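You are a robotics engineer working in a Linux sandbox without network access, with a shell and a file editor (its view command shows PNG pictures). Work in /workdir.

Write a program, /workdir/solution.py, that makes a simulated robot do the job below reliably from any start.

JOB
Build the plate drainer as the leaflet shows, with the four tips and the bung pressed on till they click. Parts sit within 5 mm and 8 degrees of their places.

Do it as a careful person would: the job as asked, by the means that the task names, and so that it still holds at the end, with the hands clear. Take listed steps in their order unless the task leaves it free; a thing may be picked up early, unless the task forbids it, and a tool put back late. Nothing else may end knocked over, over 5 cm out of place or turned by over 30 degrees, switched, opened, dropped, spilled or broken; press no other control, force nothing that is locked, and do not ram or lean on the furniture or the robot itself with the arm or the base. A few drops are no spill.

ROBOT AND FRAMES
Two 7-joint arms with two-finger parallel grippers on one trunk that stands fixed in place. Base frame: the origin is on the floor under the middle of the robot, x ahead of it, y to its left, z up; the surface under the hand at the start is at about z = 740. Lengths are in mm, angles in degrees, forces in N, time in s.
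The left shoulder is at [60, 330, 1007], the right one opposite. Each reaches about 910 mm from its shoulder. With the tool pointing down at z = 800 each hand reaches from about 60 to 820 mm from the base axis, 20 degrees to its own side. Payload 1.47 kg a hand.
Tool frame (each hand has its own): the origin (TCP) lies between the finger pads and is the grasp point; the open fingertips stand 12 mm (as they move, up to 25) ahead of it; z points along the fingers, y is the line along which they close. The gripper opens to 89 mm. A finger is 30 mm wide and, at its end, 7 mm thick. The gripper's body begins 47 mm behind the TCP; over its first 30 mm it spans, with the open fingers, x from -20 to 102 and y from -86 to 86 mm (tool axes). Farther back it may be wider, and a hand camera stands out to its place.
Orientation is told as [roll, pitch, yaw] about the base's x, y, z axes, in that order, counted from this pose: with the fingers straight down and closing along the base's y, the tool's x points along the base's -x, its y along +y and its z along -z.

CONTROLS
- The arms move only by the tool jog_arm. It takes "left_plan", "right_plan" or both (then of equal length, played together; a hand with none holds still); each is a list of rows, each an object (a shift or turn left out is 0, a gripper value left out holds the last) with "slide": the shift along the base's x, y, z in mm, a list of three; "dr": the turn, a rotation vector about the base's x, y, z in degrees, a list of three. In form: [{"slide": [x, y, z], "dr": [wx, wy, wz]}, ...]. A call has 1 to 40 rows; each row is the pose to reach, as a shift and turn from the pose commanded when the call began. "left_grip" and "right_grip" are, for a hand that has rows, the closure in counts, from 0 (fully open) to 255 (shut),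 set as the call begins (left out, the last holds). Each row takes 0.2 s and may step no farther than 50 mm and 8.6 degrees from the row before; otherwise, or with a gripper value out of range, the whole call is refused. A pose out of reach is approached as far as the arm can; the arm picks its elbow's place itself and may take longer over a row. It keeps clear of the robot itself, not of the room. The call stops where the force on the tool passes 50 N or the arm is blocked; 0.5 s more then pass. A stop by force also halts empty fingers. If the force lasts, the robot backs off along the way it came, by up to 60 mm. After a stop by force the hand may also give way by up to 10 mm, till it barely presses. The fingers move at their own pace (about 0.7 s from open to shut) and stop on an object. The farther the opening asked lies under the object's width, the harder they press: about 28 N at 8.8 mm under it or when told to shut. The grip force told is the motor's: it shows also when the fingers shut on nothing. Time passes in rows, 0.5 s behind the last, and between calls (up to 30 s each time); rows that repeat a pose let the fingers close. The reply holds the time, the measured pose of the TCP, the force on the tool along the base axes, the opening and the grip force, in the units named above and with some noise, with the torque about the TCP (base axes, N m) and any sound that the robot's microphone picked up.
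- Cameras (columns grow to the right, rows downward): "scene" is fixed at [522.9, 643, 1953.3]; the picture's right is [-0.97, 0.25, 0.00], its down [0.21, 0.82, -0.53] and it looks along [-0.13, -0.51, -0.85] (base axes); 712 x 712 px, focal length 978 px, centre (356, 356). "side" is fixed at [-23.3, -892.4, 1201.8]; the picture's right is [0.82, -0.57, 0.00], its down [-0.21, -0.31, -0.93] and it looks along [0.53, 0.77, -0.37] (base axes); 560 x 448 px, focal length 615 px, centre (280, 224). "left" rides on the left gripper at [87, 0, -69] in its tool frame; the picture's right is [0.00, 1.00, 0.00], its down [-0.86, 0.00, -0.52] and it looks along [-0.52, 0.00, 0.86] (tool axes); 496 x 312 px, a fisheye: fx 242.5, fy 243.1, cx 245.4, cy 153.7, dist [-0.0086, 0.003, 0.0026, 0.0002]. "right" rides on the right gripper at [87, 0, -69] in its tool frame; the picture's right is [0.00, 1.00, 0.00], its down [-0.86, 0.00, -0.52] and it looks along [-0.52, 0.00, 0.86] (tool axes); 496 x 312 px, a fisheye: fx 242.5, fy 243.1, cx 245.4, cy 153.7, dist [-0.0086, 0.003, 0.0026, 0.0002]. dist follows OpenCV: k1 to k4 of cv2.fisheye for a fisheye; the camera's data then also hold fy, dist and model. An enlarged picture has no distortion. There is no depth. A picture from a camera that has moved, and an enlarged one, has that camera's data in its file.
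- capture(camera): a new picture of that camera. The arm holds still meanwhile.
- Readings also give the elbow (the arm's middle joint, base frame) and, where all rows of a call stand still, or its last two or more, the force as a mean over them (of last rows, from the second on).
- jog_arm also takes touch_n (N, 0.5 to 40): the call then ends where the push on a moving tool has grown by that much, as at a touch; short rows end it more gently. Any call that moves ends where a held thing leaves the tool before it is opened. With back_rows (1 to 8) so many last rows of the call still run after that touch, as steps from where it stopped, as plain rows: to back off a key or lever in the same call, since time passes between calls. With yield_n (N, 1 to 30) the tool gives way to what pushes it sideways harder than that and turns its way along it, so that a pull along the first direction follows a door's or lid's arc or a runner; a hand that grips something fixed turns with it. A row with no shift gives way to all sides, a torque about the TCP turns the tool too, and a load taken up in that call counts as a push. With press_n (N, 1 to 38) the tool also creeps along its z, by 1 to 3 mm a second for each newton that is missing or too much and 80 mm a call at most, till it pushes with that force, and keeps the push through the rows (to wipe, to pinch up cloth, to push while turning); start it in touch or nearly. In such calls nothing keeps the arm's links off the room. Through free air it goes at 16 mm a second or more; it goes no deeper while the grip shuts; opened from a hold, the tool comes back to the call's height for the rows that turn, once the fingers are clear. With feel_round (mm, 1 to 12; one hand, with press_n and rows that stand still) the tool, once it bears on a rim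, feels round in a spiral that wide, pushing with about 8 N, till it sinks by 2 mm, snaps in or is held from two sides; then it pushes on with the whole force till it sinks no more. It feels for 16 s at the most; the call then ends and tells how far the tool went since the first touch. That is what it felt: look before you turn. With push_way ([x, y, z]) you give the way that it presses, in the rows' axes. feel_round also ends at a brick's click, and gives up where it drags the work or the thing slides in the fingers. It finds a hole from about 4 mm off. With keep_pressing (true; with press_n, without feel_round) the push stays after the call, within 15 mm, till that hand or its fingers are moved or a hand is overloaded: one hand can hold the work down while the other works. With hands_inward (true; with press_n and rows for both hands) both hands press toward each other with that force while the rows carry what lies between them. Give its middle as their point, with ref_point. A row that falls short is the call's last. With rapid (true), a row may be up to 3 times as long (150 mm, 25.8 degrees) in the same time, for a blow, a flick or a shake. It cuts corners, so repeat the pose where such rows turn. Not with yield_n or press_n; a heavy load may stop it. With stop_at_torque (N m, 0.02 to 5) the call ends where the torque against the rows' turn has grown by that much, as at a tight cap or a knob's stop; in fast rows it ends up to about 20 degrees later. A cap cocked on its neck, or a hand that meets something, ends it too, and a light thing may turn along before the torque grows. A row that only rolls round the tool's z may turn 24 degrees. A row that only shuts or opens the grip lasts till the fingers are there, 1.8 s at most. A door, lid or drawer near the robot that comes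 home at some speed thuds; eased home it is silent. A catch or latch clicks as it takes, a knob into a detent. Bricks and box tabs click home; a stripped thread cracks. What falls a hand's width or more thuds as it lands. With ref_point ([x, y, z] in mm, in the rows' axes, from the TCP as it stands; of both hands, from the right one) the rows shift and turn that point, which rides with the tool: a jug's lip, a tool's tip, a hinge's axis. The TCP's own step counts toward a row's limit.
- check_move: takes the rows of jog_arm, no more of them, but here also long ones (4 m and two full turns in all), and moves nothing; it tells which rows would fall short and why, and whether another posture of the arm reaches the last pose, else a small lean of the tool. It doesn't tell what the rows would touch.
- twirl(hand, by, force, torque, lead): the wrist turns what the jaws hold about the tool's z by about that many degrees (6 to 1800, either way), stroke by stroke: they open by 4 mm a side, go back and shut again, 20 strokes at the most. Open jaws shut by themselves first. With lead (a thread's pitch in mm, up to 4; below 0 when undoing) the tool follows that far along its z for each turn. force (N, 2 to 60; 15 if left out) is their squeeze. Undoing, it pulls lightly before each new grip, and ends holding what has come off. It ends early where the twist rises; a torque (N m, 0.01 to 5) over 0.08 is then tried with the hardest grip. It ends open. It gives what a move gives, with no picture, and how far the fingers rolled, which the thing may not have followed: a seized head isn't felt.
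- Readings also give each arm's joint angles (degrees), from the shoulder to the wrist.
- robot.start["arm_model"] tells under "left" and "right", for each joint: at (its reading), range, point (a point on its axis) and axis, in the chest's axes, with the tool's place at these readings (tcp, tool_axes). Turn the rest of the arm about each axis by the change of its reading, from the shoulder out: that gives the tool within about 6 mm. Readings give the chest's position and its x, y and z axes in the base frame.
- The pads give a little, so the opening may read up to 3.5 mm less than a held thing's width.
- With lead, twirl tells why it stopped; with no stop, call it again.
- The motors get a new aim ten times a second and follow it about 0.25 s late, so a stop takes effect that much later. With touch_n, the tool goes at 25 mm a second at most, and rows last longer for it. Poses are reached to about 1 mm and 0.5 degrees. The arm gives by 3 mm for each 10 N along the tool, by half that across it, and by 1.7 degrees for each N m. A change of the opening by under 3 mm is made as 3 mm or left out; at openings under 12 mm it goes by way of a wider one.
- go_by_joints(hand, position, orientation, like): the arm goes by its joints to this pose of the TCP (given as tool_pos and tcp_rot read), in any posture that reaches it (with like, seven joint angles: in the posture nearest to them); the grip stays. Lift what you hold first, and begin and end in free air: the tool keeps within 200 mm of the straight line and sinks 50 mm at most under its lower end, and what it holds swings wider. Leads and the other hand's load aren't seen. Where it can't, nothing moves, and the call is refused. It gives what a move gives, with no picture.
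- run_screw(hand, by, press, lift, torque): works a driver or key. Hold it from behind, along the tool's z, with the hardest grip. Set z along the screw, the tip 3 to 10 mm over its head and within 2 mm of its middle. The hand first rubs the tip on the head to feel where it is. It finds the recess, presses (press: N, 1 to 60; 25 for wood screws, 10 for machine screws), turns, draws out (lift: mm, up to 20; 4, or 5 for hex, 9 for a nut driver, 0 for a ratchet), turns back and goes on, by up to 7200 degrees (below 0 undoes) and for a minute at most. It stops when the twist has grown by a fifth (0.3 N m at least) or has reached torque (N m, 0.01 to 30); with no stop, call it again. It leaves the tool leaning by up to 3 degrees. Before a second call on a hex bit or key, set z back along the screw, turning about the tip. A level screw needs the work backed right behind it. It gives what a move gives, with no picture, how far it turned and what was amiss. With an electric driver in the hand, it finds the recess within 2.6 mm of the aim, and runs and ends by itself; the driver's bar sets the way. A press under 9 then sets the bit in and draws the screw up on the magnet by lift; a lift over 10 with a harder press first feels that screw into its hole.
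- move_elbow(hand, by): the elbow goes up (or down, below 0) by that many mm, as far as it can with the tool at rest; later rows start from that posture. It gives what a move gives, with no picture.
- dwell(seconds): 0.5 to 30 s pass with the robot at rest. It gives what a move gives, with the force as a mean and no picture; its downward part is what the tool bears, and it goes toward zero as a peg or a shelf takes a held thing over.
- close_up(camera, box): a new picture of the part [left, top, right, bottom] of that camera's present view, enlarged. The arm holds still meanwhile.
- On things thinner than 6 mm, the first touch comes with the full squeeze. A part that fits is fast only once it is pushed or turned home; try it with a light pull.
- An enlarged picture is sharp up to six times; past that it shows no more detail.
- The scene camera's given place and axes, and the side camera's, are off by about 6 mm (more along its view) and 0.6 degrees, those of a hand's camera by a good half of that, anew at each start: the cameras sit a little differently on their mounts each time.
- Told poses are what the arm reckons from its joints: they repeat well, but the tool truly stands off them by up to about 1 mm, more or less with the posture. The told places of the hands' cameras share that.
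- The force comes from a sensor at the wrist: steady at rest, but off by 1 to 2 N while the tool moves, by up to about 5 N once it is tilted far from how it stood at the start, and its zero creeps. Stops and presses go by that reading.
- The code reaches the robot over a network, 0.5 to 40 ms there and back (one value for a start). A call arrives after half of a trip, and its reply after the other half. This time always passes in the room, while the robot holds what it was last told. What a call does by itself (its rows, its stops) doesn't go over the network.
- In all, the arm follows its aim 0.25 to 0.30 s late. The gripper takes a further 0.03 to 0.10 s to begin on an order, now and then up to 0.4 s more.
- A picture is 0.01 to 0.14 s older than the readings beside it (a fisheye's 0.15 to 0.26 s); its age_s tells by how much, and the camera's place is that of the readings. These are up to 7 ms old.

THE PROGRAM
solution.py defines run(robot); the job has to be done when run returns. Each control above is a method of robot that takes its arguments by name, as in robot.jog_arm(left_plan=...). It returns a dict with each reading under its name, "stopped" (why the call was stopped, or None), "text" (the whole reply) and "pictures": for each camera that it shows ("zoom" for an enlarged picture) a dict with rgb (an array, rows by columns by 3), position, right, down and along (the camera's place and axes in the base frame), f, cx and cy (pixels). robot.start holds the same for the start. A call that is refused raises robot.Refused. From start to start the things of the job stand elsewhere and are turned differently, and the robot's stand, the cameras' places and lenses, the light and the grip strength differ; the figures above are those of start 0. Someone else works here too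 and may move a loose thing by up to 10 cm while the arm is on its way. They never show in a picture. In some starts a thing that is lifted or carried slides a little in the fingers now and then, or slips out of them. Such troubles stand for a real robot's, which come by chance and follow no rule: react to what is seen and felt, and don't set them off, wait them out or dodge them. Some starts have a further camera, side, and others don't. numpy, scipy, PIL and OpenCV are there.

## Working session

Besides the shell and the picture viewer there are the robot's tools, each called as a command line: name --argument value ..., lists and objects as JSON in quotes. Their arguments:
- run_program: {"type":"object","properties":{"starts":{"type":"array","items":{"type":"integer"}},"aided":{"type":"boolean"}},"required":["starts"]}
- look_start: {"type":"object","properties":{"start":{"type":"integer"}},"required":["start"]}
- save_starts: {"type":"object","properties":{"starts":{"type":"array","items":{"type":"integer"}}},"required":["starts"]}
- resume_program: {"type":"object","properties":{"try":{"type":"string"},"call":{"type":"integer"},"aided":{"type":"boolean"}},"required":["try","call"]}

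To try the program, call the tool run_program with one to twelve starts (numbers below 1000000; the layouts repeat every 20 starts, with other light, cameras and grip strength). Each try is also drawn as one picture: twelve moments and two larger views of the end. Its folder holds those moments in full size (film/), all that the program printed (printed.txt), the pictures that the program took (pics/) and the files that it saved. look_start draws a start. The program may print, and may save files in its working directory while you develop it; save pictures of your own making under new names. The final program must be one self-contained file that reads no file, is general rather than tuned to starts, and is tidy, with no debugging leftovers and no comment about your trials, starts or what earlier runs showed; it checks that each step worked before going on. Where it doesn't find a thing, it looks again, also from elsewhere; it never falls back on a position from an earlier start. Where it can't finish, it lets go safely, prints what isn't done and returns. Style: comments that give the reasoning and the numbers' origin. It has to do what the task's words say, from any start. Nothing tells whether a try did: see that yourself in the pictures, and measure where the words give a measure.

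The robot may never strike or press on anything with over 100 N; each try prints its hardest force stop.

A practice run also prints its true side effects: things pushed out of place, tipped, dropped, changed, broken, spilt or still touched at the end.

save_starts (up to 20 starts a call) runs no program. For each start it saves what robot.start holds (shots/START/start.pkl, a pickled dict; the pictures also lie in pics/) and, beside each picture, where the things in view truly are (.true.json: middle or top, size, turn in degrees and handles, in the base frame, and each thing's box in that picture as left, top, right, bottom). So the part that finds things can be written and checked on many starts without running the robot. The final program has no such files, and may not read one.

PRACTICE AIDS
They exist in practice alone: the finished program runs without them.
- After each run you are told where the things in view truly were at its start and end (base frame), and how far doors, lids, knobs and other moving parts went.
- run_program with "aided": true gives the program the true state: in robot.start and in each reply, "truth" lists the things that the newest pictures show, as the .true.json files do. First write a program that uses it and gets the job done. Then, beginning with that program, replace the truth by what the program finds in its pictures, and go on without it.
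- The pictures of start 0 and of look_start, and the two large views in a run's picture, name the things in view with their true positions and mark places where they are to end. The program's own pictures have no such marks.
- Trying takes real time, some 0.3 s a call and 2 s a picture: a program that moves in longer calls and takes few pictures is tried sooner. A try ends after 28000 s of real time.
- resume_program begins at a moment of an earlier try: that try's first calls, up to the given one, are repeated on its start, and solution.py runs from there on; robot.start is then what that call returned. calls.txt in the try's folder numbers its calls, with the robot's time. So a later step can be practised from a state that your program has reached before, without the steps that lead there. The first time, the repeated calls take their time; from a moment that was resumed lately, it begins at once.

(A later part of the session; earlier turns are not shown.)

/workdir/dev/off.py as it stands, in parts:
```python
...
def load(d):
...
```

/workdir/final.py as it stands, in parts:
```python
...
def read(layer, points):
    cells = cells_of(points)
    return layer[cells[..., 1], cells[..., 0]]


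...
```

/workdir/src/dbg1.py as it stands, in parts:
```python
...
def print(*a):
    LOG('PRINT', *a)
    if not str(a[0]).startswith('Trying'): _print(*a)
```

run_program --starts '[120,121,122,123,124,125,126,127,128,136]' --aided false

```text
start 120: the program ran to its end; ended at 767 s after 595 calls; force stops 0; side effects: none; picture: runs/041_start120/film.png
truly, at the start (base frame, mm): drip base middle [445.0, -97.0, 754.0], turned -85.0 degrees; hoop rail middle [281.0, 15.0, 751.0], turned -87.0 degrees; hoop rail middle [266.0, -236.0, 751.0], turned 107.0 degrees; plate hoop middle [333.0, 203.0, 798.0], turned -5.0 degrees; plate hoop middle [366.0, 201.0, 798.0], turned -5.0 degrees; plate hoop middle [400.0, 198.0, 798.0], turned -5.0 degrees; plate hoop middle [434.0, 195.0, 798.0], turned -5.0 degrees; plate hoop middle [468.0, 192.0, 798.0], turned -5.0 degrees; plate hoop middle [502.0, 190.0, 798.0], turned -5.0 degrees; glass prong middle [387.0, -320.0, 801.0], turned -88.0 degrees; glass prong middle [431.0, -319.0, 801.0], turned -88.0 degrees; glass prong middle [474.0, -317.0, 801.0], turned -88.0 degrees; glass prong middle [518.0, -316.0, 801.0], turned -88.0 degrees; cutlery holder middle [628.0, -349.0, 784.0], turned -64.0 degrees; cutlery divider middle [447.0, -400.0, 795.0], turned -93.0 degrees; cutlery divider middle [483.0, -402.0, 795.0], turned -93.0 degrees
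truly, at the end (base frame, mm): drip base middle [445.0, -97.0, 754.0], turned -85.0 degrees; hoop rail middle [444.0, -59.0, 758.0], turned -85.0 degrees; hoop rail middle [360.0, -66.0, 758.0], turned 95.0 degrees; plate hoop middle [400.0, -46.0, 801.0], turned -85.0 degrees; plate hoop middle [398.0, -16.0, 801.0], turned -85.0 degrees; plate hoop middle [396.0, 12.0, 801.0], turned -85.0 degrees; plate hoop middle [403.0, -78.0, 801.0], turned 95.0 degrees; plate hoop middle [405.0, -107.0, 801.0], turned 95.0 degrees; plate hoop middle [408.0, -137.0, 801.0], turned 95.0 degrees; glass prong middle [518.0, -152.0, 804.0], turned -71.0 degrees; glass prong middle [512.0, -88.0, 804.0], turned -55.0 degrees; glass prong middle [508.0, -24.0, 804.0], turned -55.0 degrees; glass prong middle [502.0, 40.0, 804.0], turned -55.0 degrees; cutlery holder middle [419.0, -215.0, 791.0], turned -85.0 degrees; cutlery divider middle [404.0, -216.0, 802.0], turned 95.0 degrees; cutlery divider middle [434.0, -214.0, 802.0], turned 95.0 degrees
Trying again: the tip is not where it was.
The plate drainer is built.

start 121: the program ran to its end; ended at 2125 s after 1623 calls; force stops 0; side effects: sump leaflet was pushed out of place; picture: runs/041_start121/film.png
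truly, at the start (base frame, mm): drip base middle [437.0, 37.0, 754.0], turned -91.0 degrees; hoop rail middle [285.0, 153.0, 751.0], turned -91.0 degrees; hoop rail middle [273.0, -89.0, 751.0], turned -92.0 degrees; plate hoop middle [358.0, 275.0, 798.0], turned 3.0 degrees; plate hoop middle [392.0, 277.0, 798.0], turned 3.0 degrees; plate hoop middle [426.0, 278.0, 798.0], turned 3.0 degrees; plate hoop middle [460.0, 280.0, 798.0], turned 3.0 degrees; plate hoop middle [494.0, 282.0, 798.0], turned 3.0 degrees; plate hoop middle [528.0, 283.0, 798.0], turned 3.0 degrees; glass prong middle [362.0, -176.0, 801.0], turned -92.0 degrees; glass prong middle [406.0, -177.0, 801.0], turned -92.0 degrees; glass prong middle [450.0, -179.0, 801.0], turned -92.0 degrees; glass prong middle [494.0, -181.0, 801.0], turned -92.0 degrees; cutlery holder middle [620.0, -354.0, 784.0], turned 6.0 degrees; cutlery divider middle [492.0, -268.0, 795.0], turned -104.0 degrees; cutlery divider middle [527.0, -277.0, 795.0], turned -104.0 degrees
truly, at the end (base frame, mm): drip base middle [437.0, 37.0, 754.0], turned -91.0 degrees; hoop rail middle [440.0, 75.0, 758.0], turned -91.0 degrees; hoop rail middle [356.0, 76.0, 758.0], turned -91.0 degrees; plate hoop middle [398.0, 150.0, 801.0], turned -90.0 degrees; plate hoop middle [398.0, 122.0, 801.0], turned 90.0 degrees; plate hoop middle [398.0, 90.0, 801.0], turned 90.0 degrees; plate hoop middle [398.0, 61.0, 801.0], turned 89.0 degrees; plate hoop middle [397.0, 31.0, 801.0], turned 90.0 degrees; plate hoop middle [397.0, 3.0, 801.0], turned 90.0 degrees; glass prong middle [507.0, 169.0, 804.0], turned -75.0 degrees; glass prong middle [506.0, 105.0, 804.0], turned -91.0 degrees; glass prong middle [505.0, -24.0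, 804.0], turned -90.0 degrees; glass prong middle [505.0, 40.0, 804.0], turned -61.0 degrees; cutlery holder middle [400.0, -79.0, 791.0], turned 89.0 degrees; cutlery divider middle [386.0, -79.0, 802.0], turned -91.0 degrees; cutlery divider middle [393.0, 10.0, 749.0], turned 177.0 degrees
Trying again: the right hand did not arrive (stopped in row 13 (right hand): the held thing left the tool; the commanded pose is now the measured one).
Trying again: the right hand did not arrive (stopped in row 21 (right hand): the held thing left the tool; the commanded pose is now the measured one).
Trying again: the divider is not where it was.
Trying again: the fingers met something on their way to the divider.
Trying again: the fingers did not shut on the divider.
Trying again: no hand can get at the divider.
Trying again: no hand can get at the divider.
Trying again: no hand can get at the divider.
Trying again: no hand can get at the divider.
Trying again: no hand can get at the divider.
Trying again: no hand can get at the divider.
Stopped: no hand can get at the divider. Not put in: 1 x divider

start 122: the program ran to its end; ended at 844 s after 657 calls; force stops 0; side effects: none; picture: runs/041_start122/film.png
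truly, at the start (base frame, mm): drip base middle [583.0, -93.0, 754.0], turned -89.0 degrees; hoop rail middle [379.0, 16.0, 751.0], turned -93.0 degrees; hoop rail middle [354.0, -247.0, 751.0], turned -107.0 degrees; plate hoop middle [468.0, 151.0, 798.0], turned 7.0 degrees; plate hoop middle [502.0, 155.0, 798.0], turned 7.0 degrees; plate hoop middle [536.0, 159.0, 798.0], turned 7.0 degrees; plate hoop middle [570.0, 163.0, 798.0], turned 7.0 degrees; plate hoop middle [603.0, 167.0, 798.0], turned 7.0 degrees; plate hoop middle [637.0, 171.0, 798.0], turned 7.0 degrees; glass prong middle [502.0, -312.0, 801.0], turned -88.0 degrees; glass prong middle [546.0, -311.0, 801.0], turned -88.0 degrees; glass prong middle [590.0, -310.0, 801.0], turned -88.0 degrees; glass prong middle [634.0, -308.0, 801.0], turned -88.0 degrees; cutlery holder middle [744.0, -403.0, 784.0], turned -177.0 degrees; cutlery divider middle [458.0, -408.0, 795.0], turned -75.0 degrees; cutlery divider middle [493.0, -399.0, 795.0], turned -75.0 degrees
truly, at the end (base frame, mm): drip base middle [599.0, -119.0, 754.0], turned -89.0 degrees; hoop rail middle [601.0, -81.0, 758.0], turned -89.0 degrees; hoop rail middle [517.0, -81.0, 758.0], turned -89.0 degrees; plate hoop middle [560.0, -156.0, 801.0], turned -89.0 degrees; plate hoop middle [559.0, -124.0, 801.0], turned -90.0 degrees; plate hoop middle [559.0, -96.0, 801.0], turned 91.0 degrees; plate hoop middle [558.0, -66.0, 801.0], turned 91.0 degrees; plate hoop middle [559.0, -36.0, 801.0], turned 91.0 degrees; plate hoop middle [559.0, -6.0, 801.0], turned 90.0 degrees; glass prong middle [666.0, -49.0, 804.0], turned -14.0 degrees; glass prong middle [668.0, -178.0, 804.0], turned -60.0 degrees; glass prong middle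 [667.0, -114.0, 804.0], turned -89.0 degrees; glass prong middle [665.0, 14.0, 804.0], turned -44.0 degrees; cutlery holder middle [565.0, -235.0, 791.0], turned -89.0 degrees; cutlery divider middle [549.0, -235.0, 802.0], turned 91.0 degrees; cutlery divider middle [580.0, -236.0, 802.0], turned 91.0 degrees
The plate drainer is built.

start 123: the program ran to its end; ended at 773 s after 596 calls; force stops 0; side effects: none; picture: runs/041_start123/film.png
truly, at the start (base frame, mm): drip base middle [521.0, -76.0, 754.0], turned -92.0 degrees; hoop rail middle [320.0, 47.0, 751.0], turned -91.0 degrees; hoop rail middle [371.0, -199.0, 751.0], turned 93.0 degrees; plate hoop middle [400.0, 179.0, 798.0], turned 0.0 degrees; plate hoop middle [434.0, 179.0, 798.0], turned 0.0 degrees; plate hoop middle [468.0, 180.0, 798.0], turned 0.0 degrees; plate hoop middle [502.0, 180.0, 798.0], turned 0.0 degrees; plate hoop middle [536.0, 180.0, 798.0], turned 0.0 degrees; plate hoop middle [570.0, 180.0, 798.0], turned 0.0 degrees; glass prong middle [448.0, -285.0, 801.0], turned -96.0 degrees; glass prong middle [491.0, -290.0, 801.0], turned -96.0 degrees; glass prong middle [535.0, -295.0, 801.0], turned -96.0 degrees; glass prong middle [579.0, -300.0, 801.0], turned -96.0 degrees; cutlery holder middle [555.0, -378.0, 784.0], turned -95.0 degrees; cutlery divider middle [429.0, -396.0, 795.0], turned -99.0 degrees; cutlery divider middle [465.0, -402.0, 795.0], turned -99.0 degrees
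truly, at the end (base frame, mm): drip base middle [521.0, -76.0, 754.0], turned -92.0 degrees; hoop rail middle [441.0, -35.0, 758.0], turned -92.0 degrees; hoop rail middle [525.0, -37.0, 758.0], turned 88.0 degrees; plate hoop middle [479.0, -111.0, 801.0], turned -92.0 degrees; plate hoop middle [481.0, -81.0, 801.0], turned -92.0 degrees; plate hoop middle [482.0, -51.0, 801.0], turned 88.0 degrees; plate hoop middle [486.0, 37.0, 801.0], turned 88.0 degrees; plate hoop middle [484.0, 9.0, 801.0], turned 88.0 degrees; plate hoop middle [483.0, -21.0, 801.0], turned 88.0 degrees; glass prong middle [586.0, -138.0, 804.0], turned -77.0 degrees; glass prong middle [589.0, -74.0, 804.0], turned -78.0 degrees; glass prong middle [591.0, -10.0, 804.0], turned -62.0 degrees; glass prong middle [594.0, 54.0, 804.0], turned -62.0 degrees; cutlery holder middle [480.0, -190.0, 791.0], turned -93.0 degrees; cutlery divider middle [494.0, -191.0, 802.0], turned 87.0 degrees; cutlery divider middle [464.0, -189.0, 802.0], turned 87.0 degrees
Trying again: the left hand did not arrive (stopped in row 5 (left hand): the held thing left the tool; the commanded pose is now the measured one).
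The plate drainer is built.

start 124: the program ran to its end; ended at 879 s after 679 calls; force stops 0; side effects: none; picture: runs/041_start124/film.png
truly, at the start (base frame, mm): drip base middle [468.0, 18.0, 754.0], turned -87.0 degrees; hoop rail middle [273.0, 136.0, 751.0], turned -88.0 degrees; hoop rail middle [264.0, -120.0, 751.0], turned -100.0 degrees; plate hoop middle [389.0, 289.0, 798.0], turned -3.0 degrees; plate hoop middle [423.0, 287.0, 798.0], turned -3.0 degrees; plate hoop middle [457.0, 286.0, 798.0], turned -3.0 degrees; plate hoop middle [491.0, 284.0, 798.0], turned -3.0 degrees; plate hoop middle [525.0, 282.0, 798.0], turned -3.0 degrees; plate hoop middle [559.0, 280.0, 798.0], turned -3.0 degrees; glass prong middle [406.0, -213.0, 801.0], turned -88.0 degrees; glass prong middle [450.0, -211.0, 801.0], turned -88.0 degrees; glass prong middle [494.0, -209.0, 801.0], turned -88.0 degrees; glass prong middle [538.0, -207.0, 801.0], turned -88.0 degrees; cutlery holder middle [681.0, -219.0, 784.0], turned 106.0 degrees; cutlery divider middle [362.0, -315.0, 795.0], turned -83.0 degrees; cutlery divider middle [397.0, -311.0, 795.0], turned -83.0 degrees
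truly, at the end (base frame, mm): drip base middle [414.0, 48.0, 754.0], turned -89.0 degrees; hoop rail middle [332.0, 85.0, 758.0], turned -89.0 degrees; hoop rail middle [416.0, 87.0, 758.0], turned -89.0 degrees; plate hoop middle [372.0, 161.0, 801.0], turned 92.0 degrees; plate hoop middle [373.0, 131.0, 801.0], turned 91.0 degrees; plate hoop middle [373.0, 101.0, 801.0], turned 91.0 degrees; plate hoop middle [374.0, 71.0, 801.0], turned 91.0 degrees; plate hoop middle [375.0, 41.0, 801.0], turned 91.0 degrees; plate hoop middle [376.0, 9.0, 801.0], turned 91.0 degrees; glass prong middle [479.0, 182.0, 804.0], turned -74.0 degrees; glass prong middle [484.0, -10.0, 804.0], turned -73.0 degrees; glass prong middle [482.0, 54.0, 804.0], turned -58.0 degrees; glass prong middle [480.0, 118.0, 804.0], turned -59.0 degrees; cutlery holder middle [381.0, -69.0, 791.0], turned 92.0 degrees; cutlery divider middle [396.0, -67.0, 802.0], turned -88.0 degrees; cutlery divider middle [366.0, -69.0, 802.0], turned 93.0 degrees
Trying again: the right hand did not arrive (stopped in row 5 (right hand): the held thing left the tool; the commanded pose is now the measured one).
The plate drainer is built.

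start 125: the program ran to its end; ended at 803 s after 611 calls; force stops 0; side effects: none; picture: runs/041_start125/film.png
truly, at the start (base frame, mm): drip base middle [610.0, -20.0, 754.0], turned -79.0 degrees; hoop rail middle [436.0, 87.0, 751.0], turned -89.0 degrees; hoop rail middle [393.0, -202.0, 751.0], turned -76.0 degrees; plate hoop middle [508.0, 230.0, 798.0], turned 0.0 degrees; plate hoop middle [542.0, 230.0, 798.0], turned 0.0 degrees; plate hoop middle [576.0, 230.0, 798.0], turned 0.0 degrees; plate hoop middle [610.0, 230.0, 798.0], turned 0.0 degrees; plate hoop middle [644.0, 230.0, 798.0], turned 0.0 degrees; plate hoop middle [678.0, 230.0, 798.0], turned 0.0 degrees; glass prong middle [528.0, -244.0, 801.0], turned -86.0 degrees; glass prong middle [572.0, -241.0, 801.0], turned -86.0 degrees; glass prong middle [616.0, -238.0, 801.0], turned -86.0 degrees; glass prong middle [660.0, -235.0, 801.0], turned -86.0 degrees; cutlery holder middle [659.0, -352.0, 784.0], turned 177.0 degrees; cutlery divider middle [488.0, -351.0, 795.0], turned -70.0 degrees; cutlery divider middle [522.0, -339.0, 795.0], turned -70.0 degrees
truly, at the end (base frame, mm): drip base middle [610.0, -20.0, 754.0], turned -79.0 degrees; hoop rail middle [522.0, 2.0, 758.0], turned -79.0 degrees; hoop rail middle [605.0, 18.0, 758.0], turned -79.0 degrees; plate hoop middle [578.0, -64.0, 801.0], turned 101.0 degrees; plate hoop middle [572.0, -34.0, 801.0], turned 101.0 degrees; plate hoop middle [567.0, -4.0, 801.0], turned 101.0 degrees; plate hoop middle [561.0, 25.0, 801.0], turned 101.0 degrees; plate hoop middle [555.0, 54.0, 801.0], turned 101.0 degrees; plate hoop middle [549.0, 85.0, 801.0], turned 101.0 degrees; glass prong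 middle [652.0, 122.0, 804.0], turned -139.0 degrees; glass prong middle [676.0, -3.0, 804.0], turned -19.0 degrees; glass prong middle [688.0, -66.0, 804.0], turned -19.0 degrees; glass prong middle [664.0, 60.0, 804.0], turned -48.0 degrees; cutlery holder middle [598.0, -141.0, 791.0], turned 101.0 degrees; cutlery divider middle [583.0, -144.0, 802.0], turned 101.0 degrees; cutlery divider middle [612.0, -139.0, 802.0], turned 101.0 degrees
The plate drainer is built.

start 126: the program ran to its end; ended at 762 s after 605 calls; force stops 0; side effects: none; picture: runs/041_start126/film.png
truly, at the start (base frame, mm): drip base middle [467.0, -6.0, 754.0], turned -92.0 degrees; hoop rail middle [323.0, 86.0, 751.0], turned -88.0 degrees; hoop rail middle [314.0, -157.0, 751.0], turned -84.0 degrees; plate hoop middle [408.0, 230.0, 798.0], turned 0.0 degrees; plate hoop middle [442.0, 230.0, 798.0], turned 0.0 degrees; plate hoop middle [476.0, 230.0, 798.0], turned 0.0 degrees; plate hoop middle [510.0, 230.0, 798.0], turned 0.0 degrees; plate hoop middle [544.0, 230.0, 798.0], turned 0.0 degrees; plate hoop middle [578.0, 230.0, 798.0], turned 0.0 degrees; glass prong middle [518.0, -207.0, 801.0], turned -93.0 degrees; glass prong middle [562.0, -209.0, 801.0], turned -93.0 degrees; glass prong middle [606.0, -212.0, 801.0], turned -93.0 degrees; glass prong middle [650.0, -214.0, 801.0], turned -93.0 degrees; cutlery holder middle [618.0, -345.0, 784.0], turned 86.0 degrees; cutlery divider middle [456.0, -336.0, 795.0], turned -56.0 degrees; cutlery divider middle [486.0, -316.0, 795.0], turned -56.0 degrees
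truly, at the end (base frame, mm): drip base middle [467.0, -6.0, 754.0], turned -92.0 degrees; hoop rail middle [387.0, 36.0, 758.0], turned -92.0 degrees; hoop rail middle [471.0, 33.0, 758.0], turned -92.0 degrees; plate hoop middle [432.0, 109.0, 801.0], turned 88.0 degrees; plate hoop middle [431.0, 79.0, 801.0], turned 87.0 degrees; plate hoop middle [429.0, 49.0, 801.0], turned 88.0 degrees; plate hoop middle [428.0, 17.0, 801.0], turned 88.0 degrees; plate hoop middle [427.0, -11.0, 801.0], turned 87.0 degrees; plate hoop middle [425.0, -42.0, 801.0], turned 88.0 degrees; glass prong middle [532.0, -68.0, 804.0], turned -77.0 degrees; glass prong middle [535.0, -4.0, 804.0], turned -77.0 degrees; glass prong middle [537.0, 60.0, 804.0], turned -63.0 degrees; glass prong middle [540.0, 123.0, 804.0], turned -47.0 degrees; cutlery holder middle [426.0, -121.0, 791.0], turned 88.0 degrees; cutlery divider middle [411.0, -120.0, 802.0], turned 88.0 degrees; cutlery divider middle [440.0, -121.0, 802.0], turned 88.0 degrees
The plate drainer is built.

start 127: the program ran to its end; ended at 711 s after 579 calls; force stops 0; side effects: none; picture: runs/041_start127/film.png
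truly, at the start (base frame, mm): drip base middle [446.0, 122.0, 754.0], turned -94.0 degrees; hoop rail middle [288.0, 229.0, 751.0], turned -83.0 degrees; hoop rail middle [272.0, -11.0, 751.0], turned -99.0 degrees; plate hoop middle [389.0, 394.0, 798.0], turned 2.0 degrees; plate hoop middle [423.0, 396.0, 798.0], turned 2.0 degrees; plate hoop middle [457.0, 397.0, 798.0], turned 2.0 degrees; plate hoop middle [491.0, 398.0, 798.0], turned 2.0 degrees; plate hoop middle [525.0, 400.0, 798.0], turned 2.0 degrees; plate hoop middle [559.0, 401.0, 798.0], turned 2.0 degrees; glass prong middle [402.0, -95.0, 801.0], turned -92.0 degrees; glass prong middle [446.0, -97.0, 801.0], turned -92.0 degrees; glass prong middle [490.0, -99.0, 801.0], turned -92.0 degrees; glass prong middle [534.0, -101.0, 801.0], turned -92.0 degrees; cutlery holder middle [540.0, -192.0, 784.0], turned -113.0 degrees; cutlery divider middle [313.0, -193.0, 795.0], turned -71.0 degrees; cutlery divider middle [347.0, -181.0, 795.0], turned -71.0 degrees
truly, at the end (base frame, mm): drip base middle [446.0, 122.0, 754.0], turned -94.0 degrees; hoop rail middle [451.0, 160.0, 758.0], turned -94.0 degrees; hoop rail middle [367.0, 166.0, 758.0], turned -94.0 degrees; plate hoop middle [414.0, 238.0, 801.0], turned -94.0 degrees; plate hoop middle [412.0, 210.0, 801.0], turned -94.0 degrees; plate hoop middle [410.0, 178.0, 801.0], turned -94.0 degrees; plate hoop middle [408.0, 148.0, 801.0], turned -94.0 degrees; plate hoop middle [405.0, 116.0, 801.0], turned -94.0 degrees; plate hoop middle [403.0, 88.0, 801.0], turned -94.0 degrees; glass prong middle [522.0, 250.0, 804.0], turned -63.0 degrees; glass prong middle [518.0, 186.0, 804.0], turned -94.0 degrees; glass prong middle [514.0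, 122.0, 804.0], turned -94.0 degrees; glass prong middle [510.0, 58.0, 804.0], turned -78.0 degrees; cutlery holder middle [402.0, 9.0, 791.0], turned -93.0 degrees; cutlery divider middle [417.0, 8.0, 802.0], turned -94.0 degrees; cutlery divider middle [387.0, 10.0, 802.0], turned -94.0 degrees
The plate drainer is built.

start 128: the program ran to its end; ended at 716 s after 563 calls; force stops 0; side effects: none; picture: runs/041_start128/film.png
truly, at the start (base frame, mm): drip base middle [440.0, 105.0, 754.0], turned -92.0 degrees; hoop rail middle [241.0, 185.0, 751.0], turned -89.0 degrees; hoop rail middle [264.0, -53.0, 751.0], turned 98.0 degrees; plate hoop middle [332.0, 362.0, 798.0], turned -5.0 degrees; plate hoop middle [366.0, 359.0, 798.0], turned -5.0 degrees; plate hoop middle [400.0, 356.0, 798.0], turned -5.0 degrees; plate hoop middle [434.0, 353.0, 798.0], turned -5.0 degrees; plate hoop middle [468.0, 350.0, 798.0], turned -5.0 degrees; plate hoop middle [501.0, 348.0, 798.0], turned -5.0 degrees; glass prong middle [341.0, -100.0, 801.0], turned -95.0 degrees; glass prong middle [385.0, -104.0, 801.0], turned -95.0 degrees; glass prong middle [429.0, -107.0, 801.0], turned -95.0 degrees; glass prong middle [473.0, -111.0, 801.0], turned -95.0 degrees; cutlery holder middle [517.0, -188.0, 784.0], turned 85.0 degrees; cutlery divider middle [367.0, -209.0, 795.0], turned -77.0 degrees; cutlery divider middle [402.0, -201.0, 795.0], turned -77.0 degrees
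truly, at the end (base frame, mm): drip base middle [440.0, 105.0, 754.0], turned -92.0 degrees; hoop rail middle [360.0, 146.0, 758.0], turned -92.0 degrees; hoop rail middle [444.0, 143.0, 758.0], turned 88.0 degrees; plate hoop middle [405.0, 220.0, 801.0], turned -92.0 degrees; plate hoop middle [404.0, 188.0, 801.0], turned -92.0 degrees; plate hoop middle [403.0, 160.0, 801.0], turned -92.0 degrees; plate hoop middle [402.0, 132.0, 801.0], turned -92.0 degrees; plate hoop middle [401.0, 102.0, 801.0], turned -92.0 degrees; plate hoop middle [400.0, 69.0, 801.0], turned -92.0 degrees; glass prong middle [506.0, 43.0, 804.0], turned -78.0 degrees; glass prong middle [508.0, 107.0, 804.0], turned -92.0 degrees; glass prong middle [510.0, 171.0, 804.0], turned -92.0 degrees; glass prong middle [513.0, 235.0, 804.0], turned -77.0 degrees; cutlery holder middle [400.0, -9.0, 791.0], turned 88.0 degrees; cutlery divider middle [385.0, -9.0, 802.0], turned -92.0 degrees; cutlery divider middle [415.0, -9.0, 802.0], turned -92.0 degrees
The plate drainer is built.

start 136: the program ran to its end; ended at 1105 s after 823 calls; force stops 0; side effects: none; picture: runs/041_start136/film.png
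truly, at the start (base frame, mm): drip base middle [554.0, 2.0, 754.0], turned -92.0 degrees; hoop rail middle [391.0, 121.0, 751.0], turned -97.0 degrees; hoop rail middle [386.0, -140.0, 751.0], turned 97.0 degrees; plate hoop middle [458.0, 280.0, 798.0], turned 0.0 degrees; plate hoop middle [492.0, 280.0, 798.0], turned 0.0 degrees; plate hoop middle [526.0, 280.0, 798.0], turned 0.0 degrees; plate hoop middle [560.0, 280.0, 798.0], turned 0.0 degrees; plate hoop middle [594.0, 280.0, 798.0], turned 0.0 degrees; plate hoop middle [628.0, 280.0, 798.0], turned 0.0 degrees; glass prong middle [533.0, -217.0, 801.0], turned -90.0 degrees; glass prong middle [577.0, -218.0, 801.0], turned -90.0 degrees; glass prong middle [621.0, -218.0, 801.0], turned -90.0 degrees; glass prong middle [665.0, -218.0, 801.0], turned -90.0 degrees; cutlery holder middle [792.0, -261.0, 784.0], turned 73.0 degrees; cutlery divider middle [520.0, -298.0, 795.0], turned -101.0 degrees; cutlery divider middle [555.0, -305.0, 795.0], turned -101.0 degrees
truly, at the end (base frame, mm): drip base middle [555.0, 2.0, 754.0], turned -92.0 degrees; hoop rail middle [558.0, 40.0, 758.0], turned -92.0 degrees; hoop rail middle [474.0, 43.0, 758.0], turned 88.0 degrees; plate hoop middle [513.0, -33.0, 801.0], turned 88.0 degrees; plate hoop middle [515.0, -4.0, 801.0], turned 88.0 degrees; plate hoop middle [516.0, 27.0, 801.0], turned 88.0 degrees; plate hoop middle [517.0, 59.0, 801.0], turned 88.0 degrees; plate hoop middle [518.0, 87.0, 801.0], turned 88.0 degrees; plate hoop middle [519.0, 117.0, 801.0], turned 88.0 degrees; glass prong middle [628.0, 131.0, 804.0], turned -107.0 degrees; glass prong middle [623.0, 3.0, 804.0], turned -31.0 degrees; glass prong middle [620.0, -61.0, 804.0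], turned -78.0 degrees; glass prong middle [625.0, 67.0, 804.0], turned -47.0 degrees; cutlery holder middle [514.0, -113.0, 791.0], turned 89.0 degrees; cutlery divider middle [499.0, -113.0, 802.0], turned -92.0 degrees; cutlery divider middle [528.0, -114.0, 802.0], turned -92.0 degrees
Trying again: the rail is not where it was.
Trying again: the rail is not in the fingers as it was.
Trying again: the rail is not in the fingers as it was.
Trying again: the right hand did not arrive (stopped in row 5 (right hand): the held thing left the tool; the commanded pose is now the measured one).
The plate drainer is built.
```

```bash
cd /workdir && cmp final.py solution.py && echo same && python3 - <<'E'
import glob,os,json
from PIL import Image, ImageDraw
num=lambda p:int(os.path.basename(p).split('_')[0])
ds=sorted(glob.glob('runs/041_start1*'))
for d in ds:
    far=[]
    for p in glob.glob(d+'/pics/*.json'):
        x,y,z=json.load(open(p))['position']
        if abs(x-740)<15 and abs(abs(y)-300)<10 and abs(z-1169)<12: far.append(os.path.basename(p))
    print(d,'far views:',far)
ok=[d for d in ds if not d.endswith('121')]
sheet=Image.new('RGB',(496*4,312*5))
for r,d in enumerate(ok):
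    for c,p in enumerate(sorted(glob.glob(d+'/pics/*.png'),key=num)[-3:-1]):
        im=Image.open(p).convert('RGB').resize((496,312))
        ImageDraw.Draw(im).text((4,4),d[-3:]+' '+os.path.basename(p),fill=(255,255,0))
        sheet.paste(im,(496*(2*(r%2)+c),312*(r//2)))
sheet.save('tmp/end041.png')
E
python3 - <<'E'
import re
s=open('/workdir/tmp/tol.py').read()
D='''D={
120:((445,-97,-85),[(444,-59,-85),(360,-66,95)],[(400,-46,-85),(398,-16,-85),(396,12,-85),(403,-78,95),(405,-107,95),(408,-137,95)],[(518,-152),(512,-88),(508,-24),(502,40)],(419,-215,-85),[(404,-216,95),(434,-214,95)]),
122:((599,-119,-89),[(601,-81,-89),(517,-81,-89)],[(560,-156,-89),(559,-124,-90),(559,-96,91),(558,-66,91),(559,-36,91),(559,-6,90)],[(666,-49),(668,-178),(667,-114),(665,14)],(565,-235,-89),[(549,-235,91),(580,-236,91)]),
123:((521,-76,-92),[(441,-35,-92),(525,-37,88)],[(479,-111,-92),(481,-81,-92),(482,-51,88),(486,37,88),(484,9,88),(483,-21,88)],[(586,-138),(589,-74),(591,-10),(594,54)],(480,-190,-93),[(494,-191,87),(464,-189,87)]),
124:((414,48,-89),[(332,85,-89),(416,87,-89)],[(372,161,92),(373,131,91),(373,101,91),(374,71,91),(375,41,91),(376,9,91)],[(479,182),(484,-10),(482,54),(480,118)],(381,-69,92),[(396,-67,-88),(366,-69,93)]),
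125:((610,-20,-79),[(522,2,-79),(605,18,-79)],[(578,-64,101),(572,-34,101),(567,-4,101),(561,25,101),(555,54,101),(549,85,101)],[(652,122),(676,-3),(688,-66),(664,60)],(598,-141,101),[(583,-144,101),(612,-139,101)]),
126:((467,-6,-92),[(387,36,-92),(471,33,-92)],[(432,109,88),(431,79,87),(429,49,88),(428,17,88),(427,-11,87),(425,-42,88)],[(532,-68),(535,-4),(537,60),(540,123)],(426,-121,88),[(411,-120,88),(440,-121,88)]),
127:((446,122,-94),[(451,160,-94),(367,166,-94)],[(414,238,-94),(412,210,-94),(410,178,-94),(408,148,-94),(405,116,-94),(403,88,-94)],[(522,250),(518,186),(514,122),(510,58)],(402,9,-93),[(417,8,-94),(387,10,-94)]),
128:((440,105,-92),[(360,146,-92),(444,143,88)],[(405,220,-92),(404,188,-92),(403,160,-92),(402,132,-92),(401,102,-92),(400,69,-92)],[(506,43),(508,107),(510,171),(513,235)],(400,-9,88),[(385,-9,-92),(415,-9,-92)]),
136:((555,2,-92),[(558,40,-92),(474,43,88)],[(513,-33,88),(515,-4,88),(516,27,88),(517,59,88),(518,87,88),(519,117,88)],[(628,131),(623,3),(620,-61),(625,67)],(514,-113,89),[(499,-113,-92),(528,-114,-92)]),
}
'''
exec(re.sub(r'D=\{.*?\n\}\n',lambda m:D,s,flags=re.S))
E
```

```text
same
runs/041_start120 far views: []
runs/041_start121 far views: []
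runs/041_start122 far views: []
runs/041_start123 far views: []
runs/041_start124 far views: []
runs/041_start125 far views: []
runs/041_start126 far views: []
runs/041_start127 far views: []
runs/041_start128 far views: []
runs/041_start136 far views: []
120 {'rail': 0.3, 'hoop': 1.8, 'prong': 1.5, 'holder': 1.1, 'div': 1.4} deg 0
122 {'rail': 1.6, 'hoop': 2.7, 'prong': 0.6, 'holder': 1.0, 'div': 1.5} deg 1
123 {'rail': 1.3, 'hoop': 1.7, 'prong': 0.9, 'holder': 1.3, 'div': 2.3} deg 1
124 {'rail': 1.2, 'hoop': 1.9, 'prong': 1.1, 'holder': 1.2, 'div': 2.1} deg 2
125 {'rail': 0.4, 'hoop': 1.7, 'prong': 1.0, 'holder': 1.3, 'div': 1.0} deg 0
126 {'rail': 1.3, 'hoop': 1.4, 'prong': 0.9, 'holder': 0.8, 'div': 1.8} deg 1
127 {'rail': 0.4, 'hoop': 2.4, 'prong': 1.3, 'holder': 0.6, 'div': 0.7} deg 1
128 {'rail': 0.7, 'hoop': 2.9, 'prong': 0.5, 'holder': 1.1, 'div': 1.6} deg 0
136 {'rail': 0.4, 'hoop': 2.6, 'prong': 1.3, 'holder': 0.8, 'div': 1.8} deg 1
```

View /workdir/tmp/end041.png

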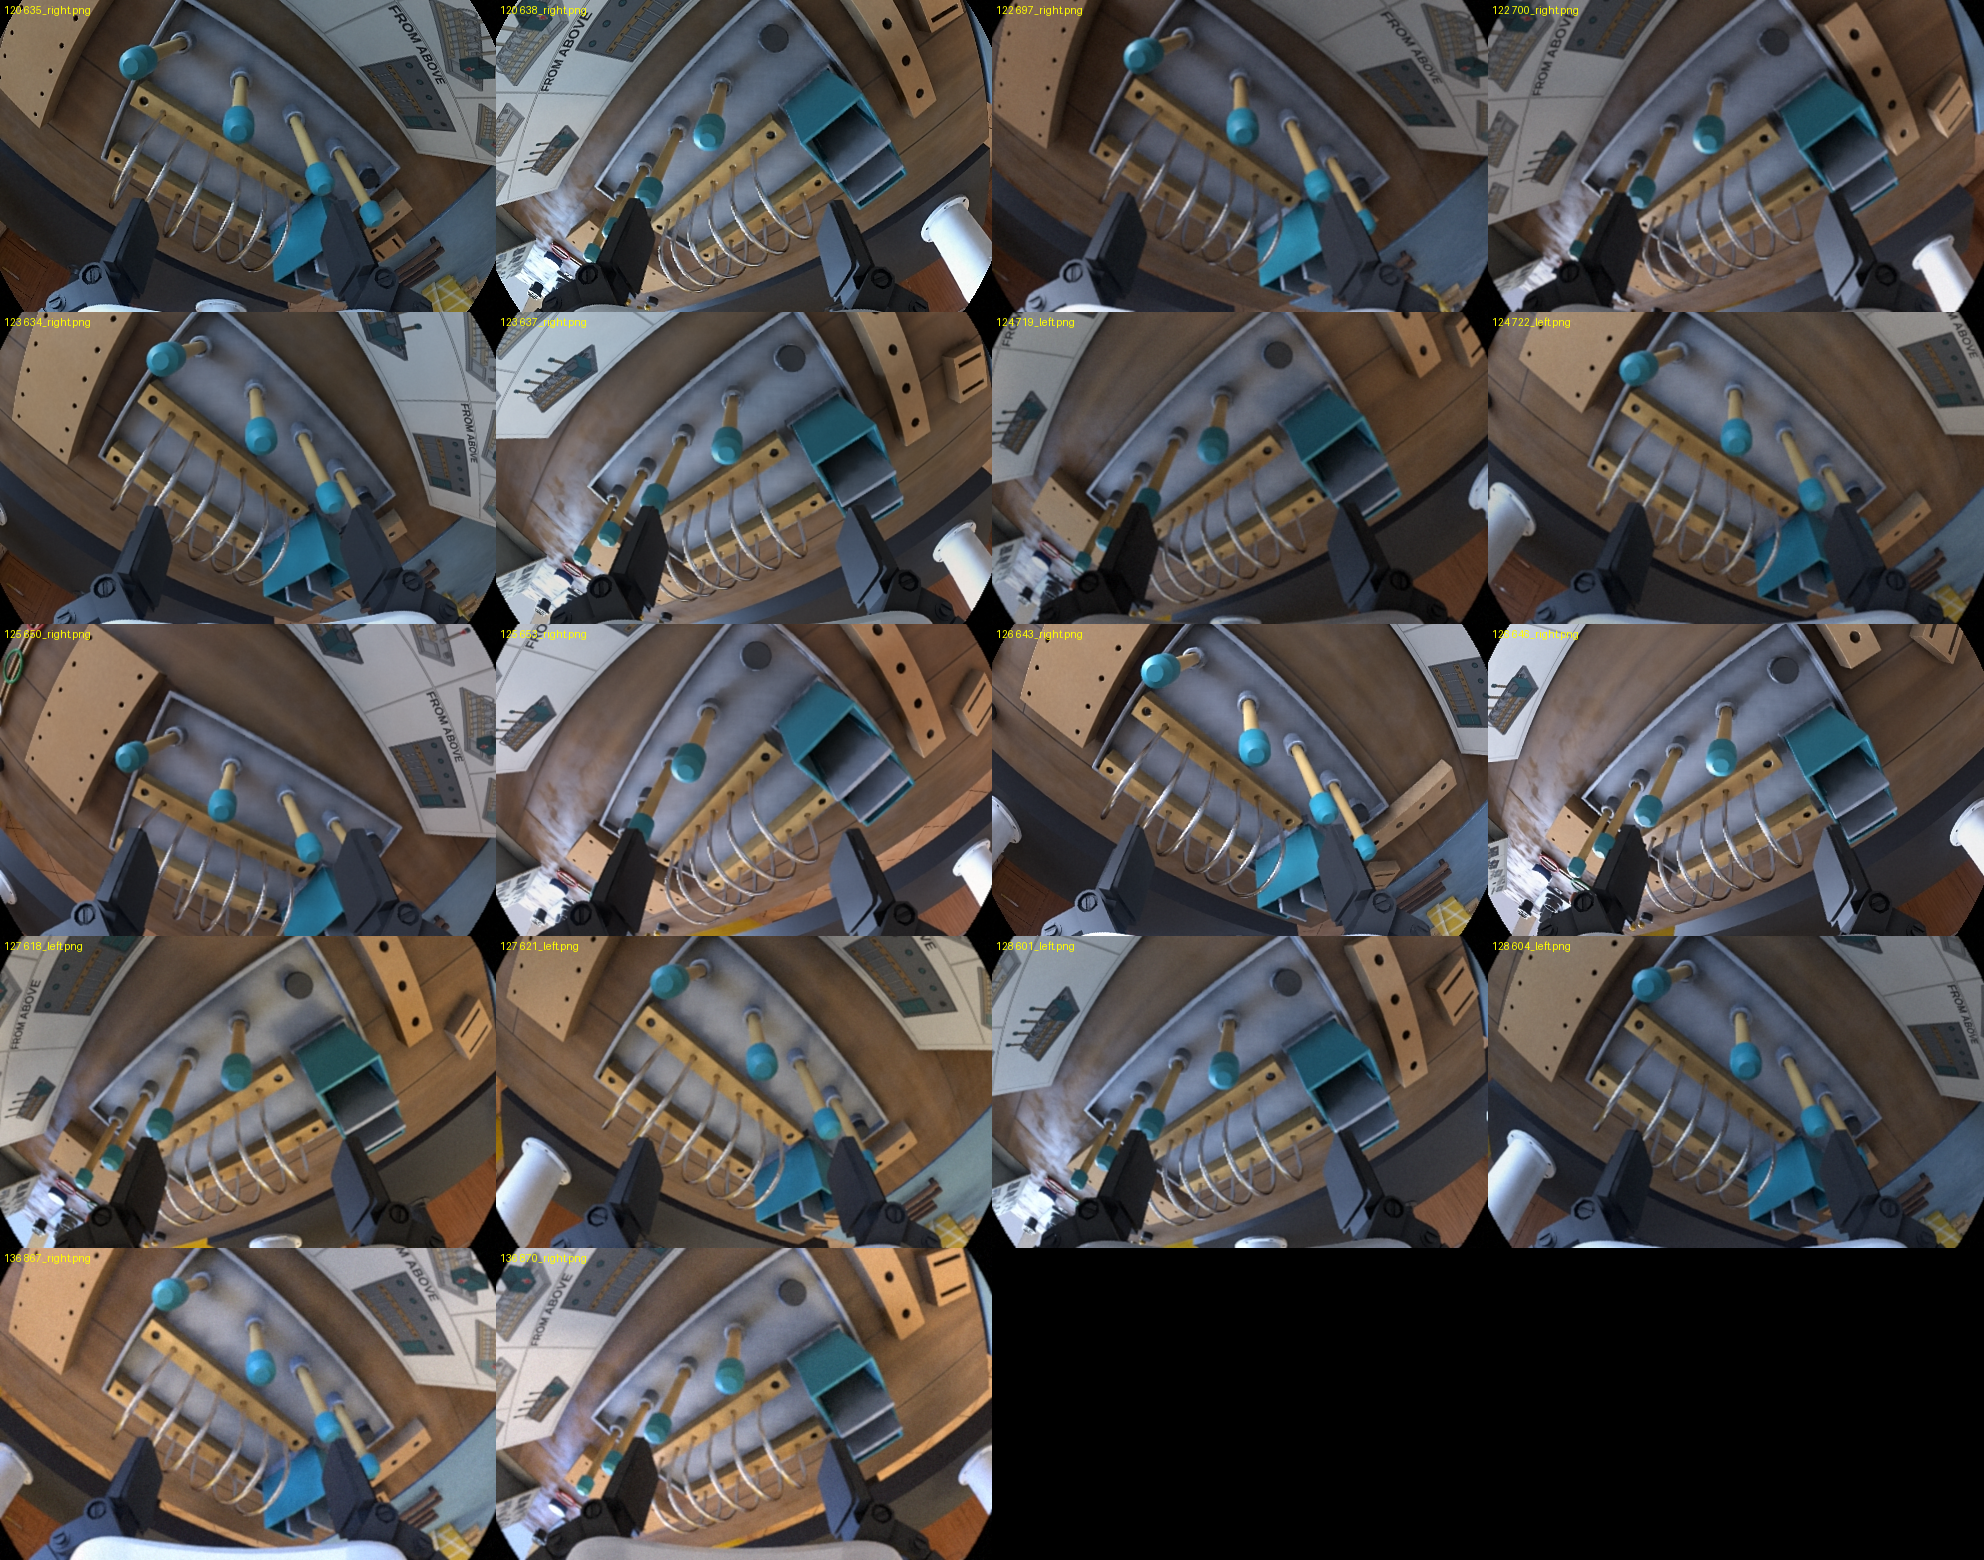

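View /workdir/runs/041_start121/film.png

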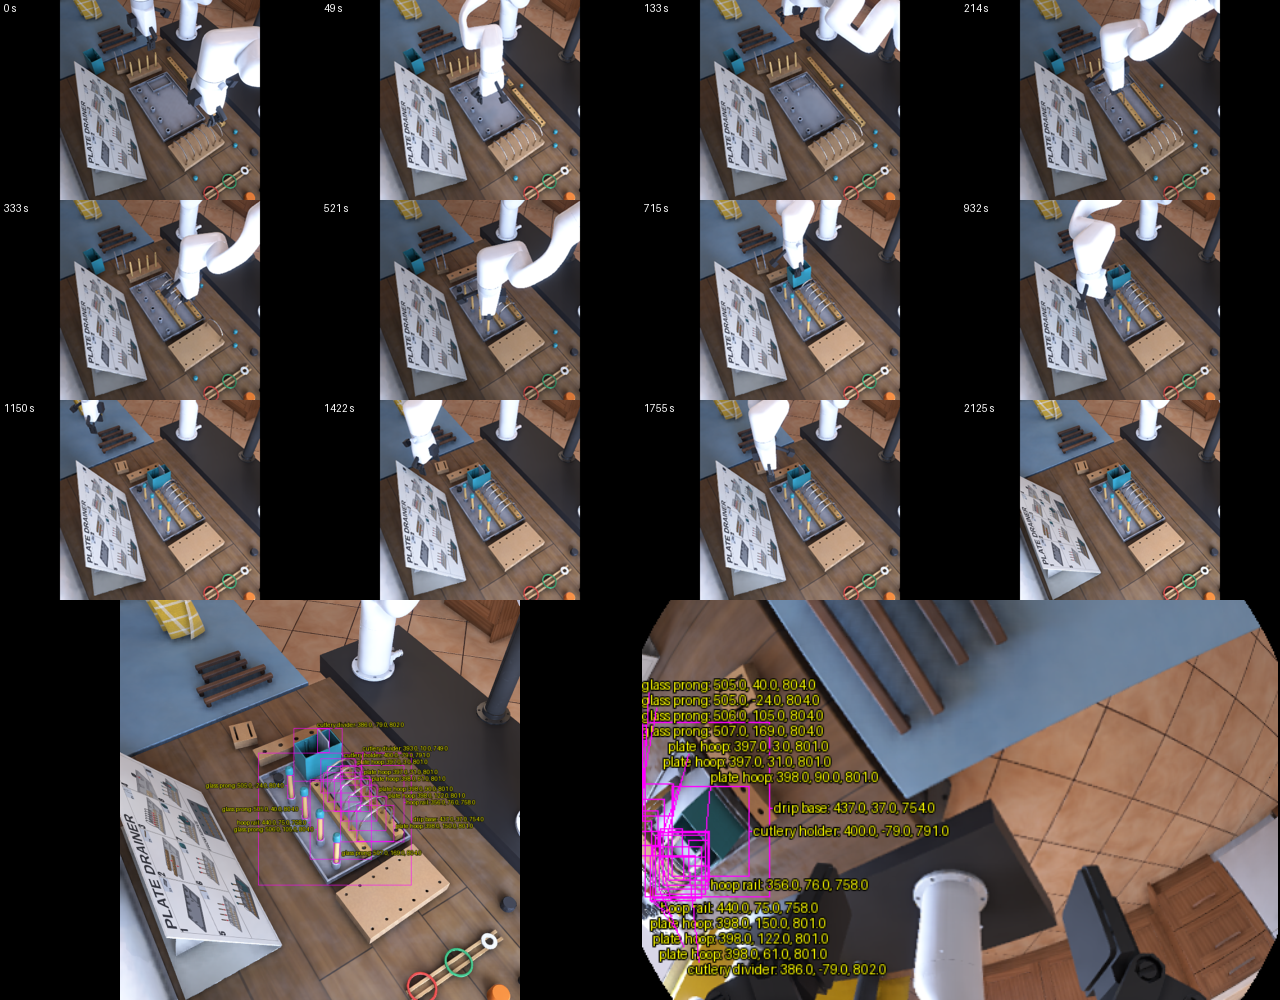

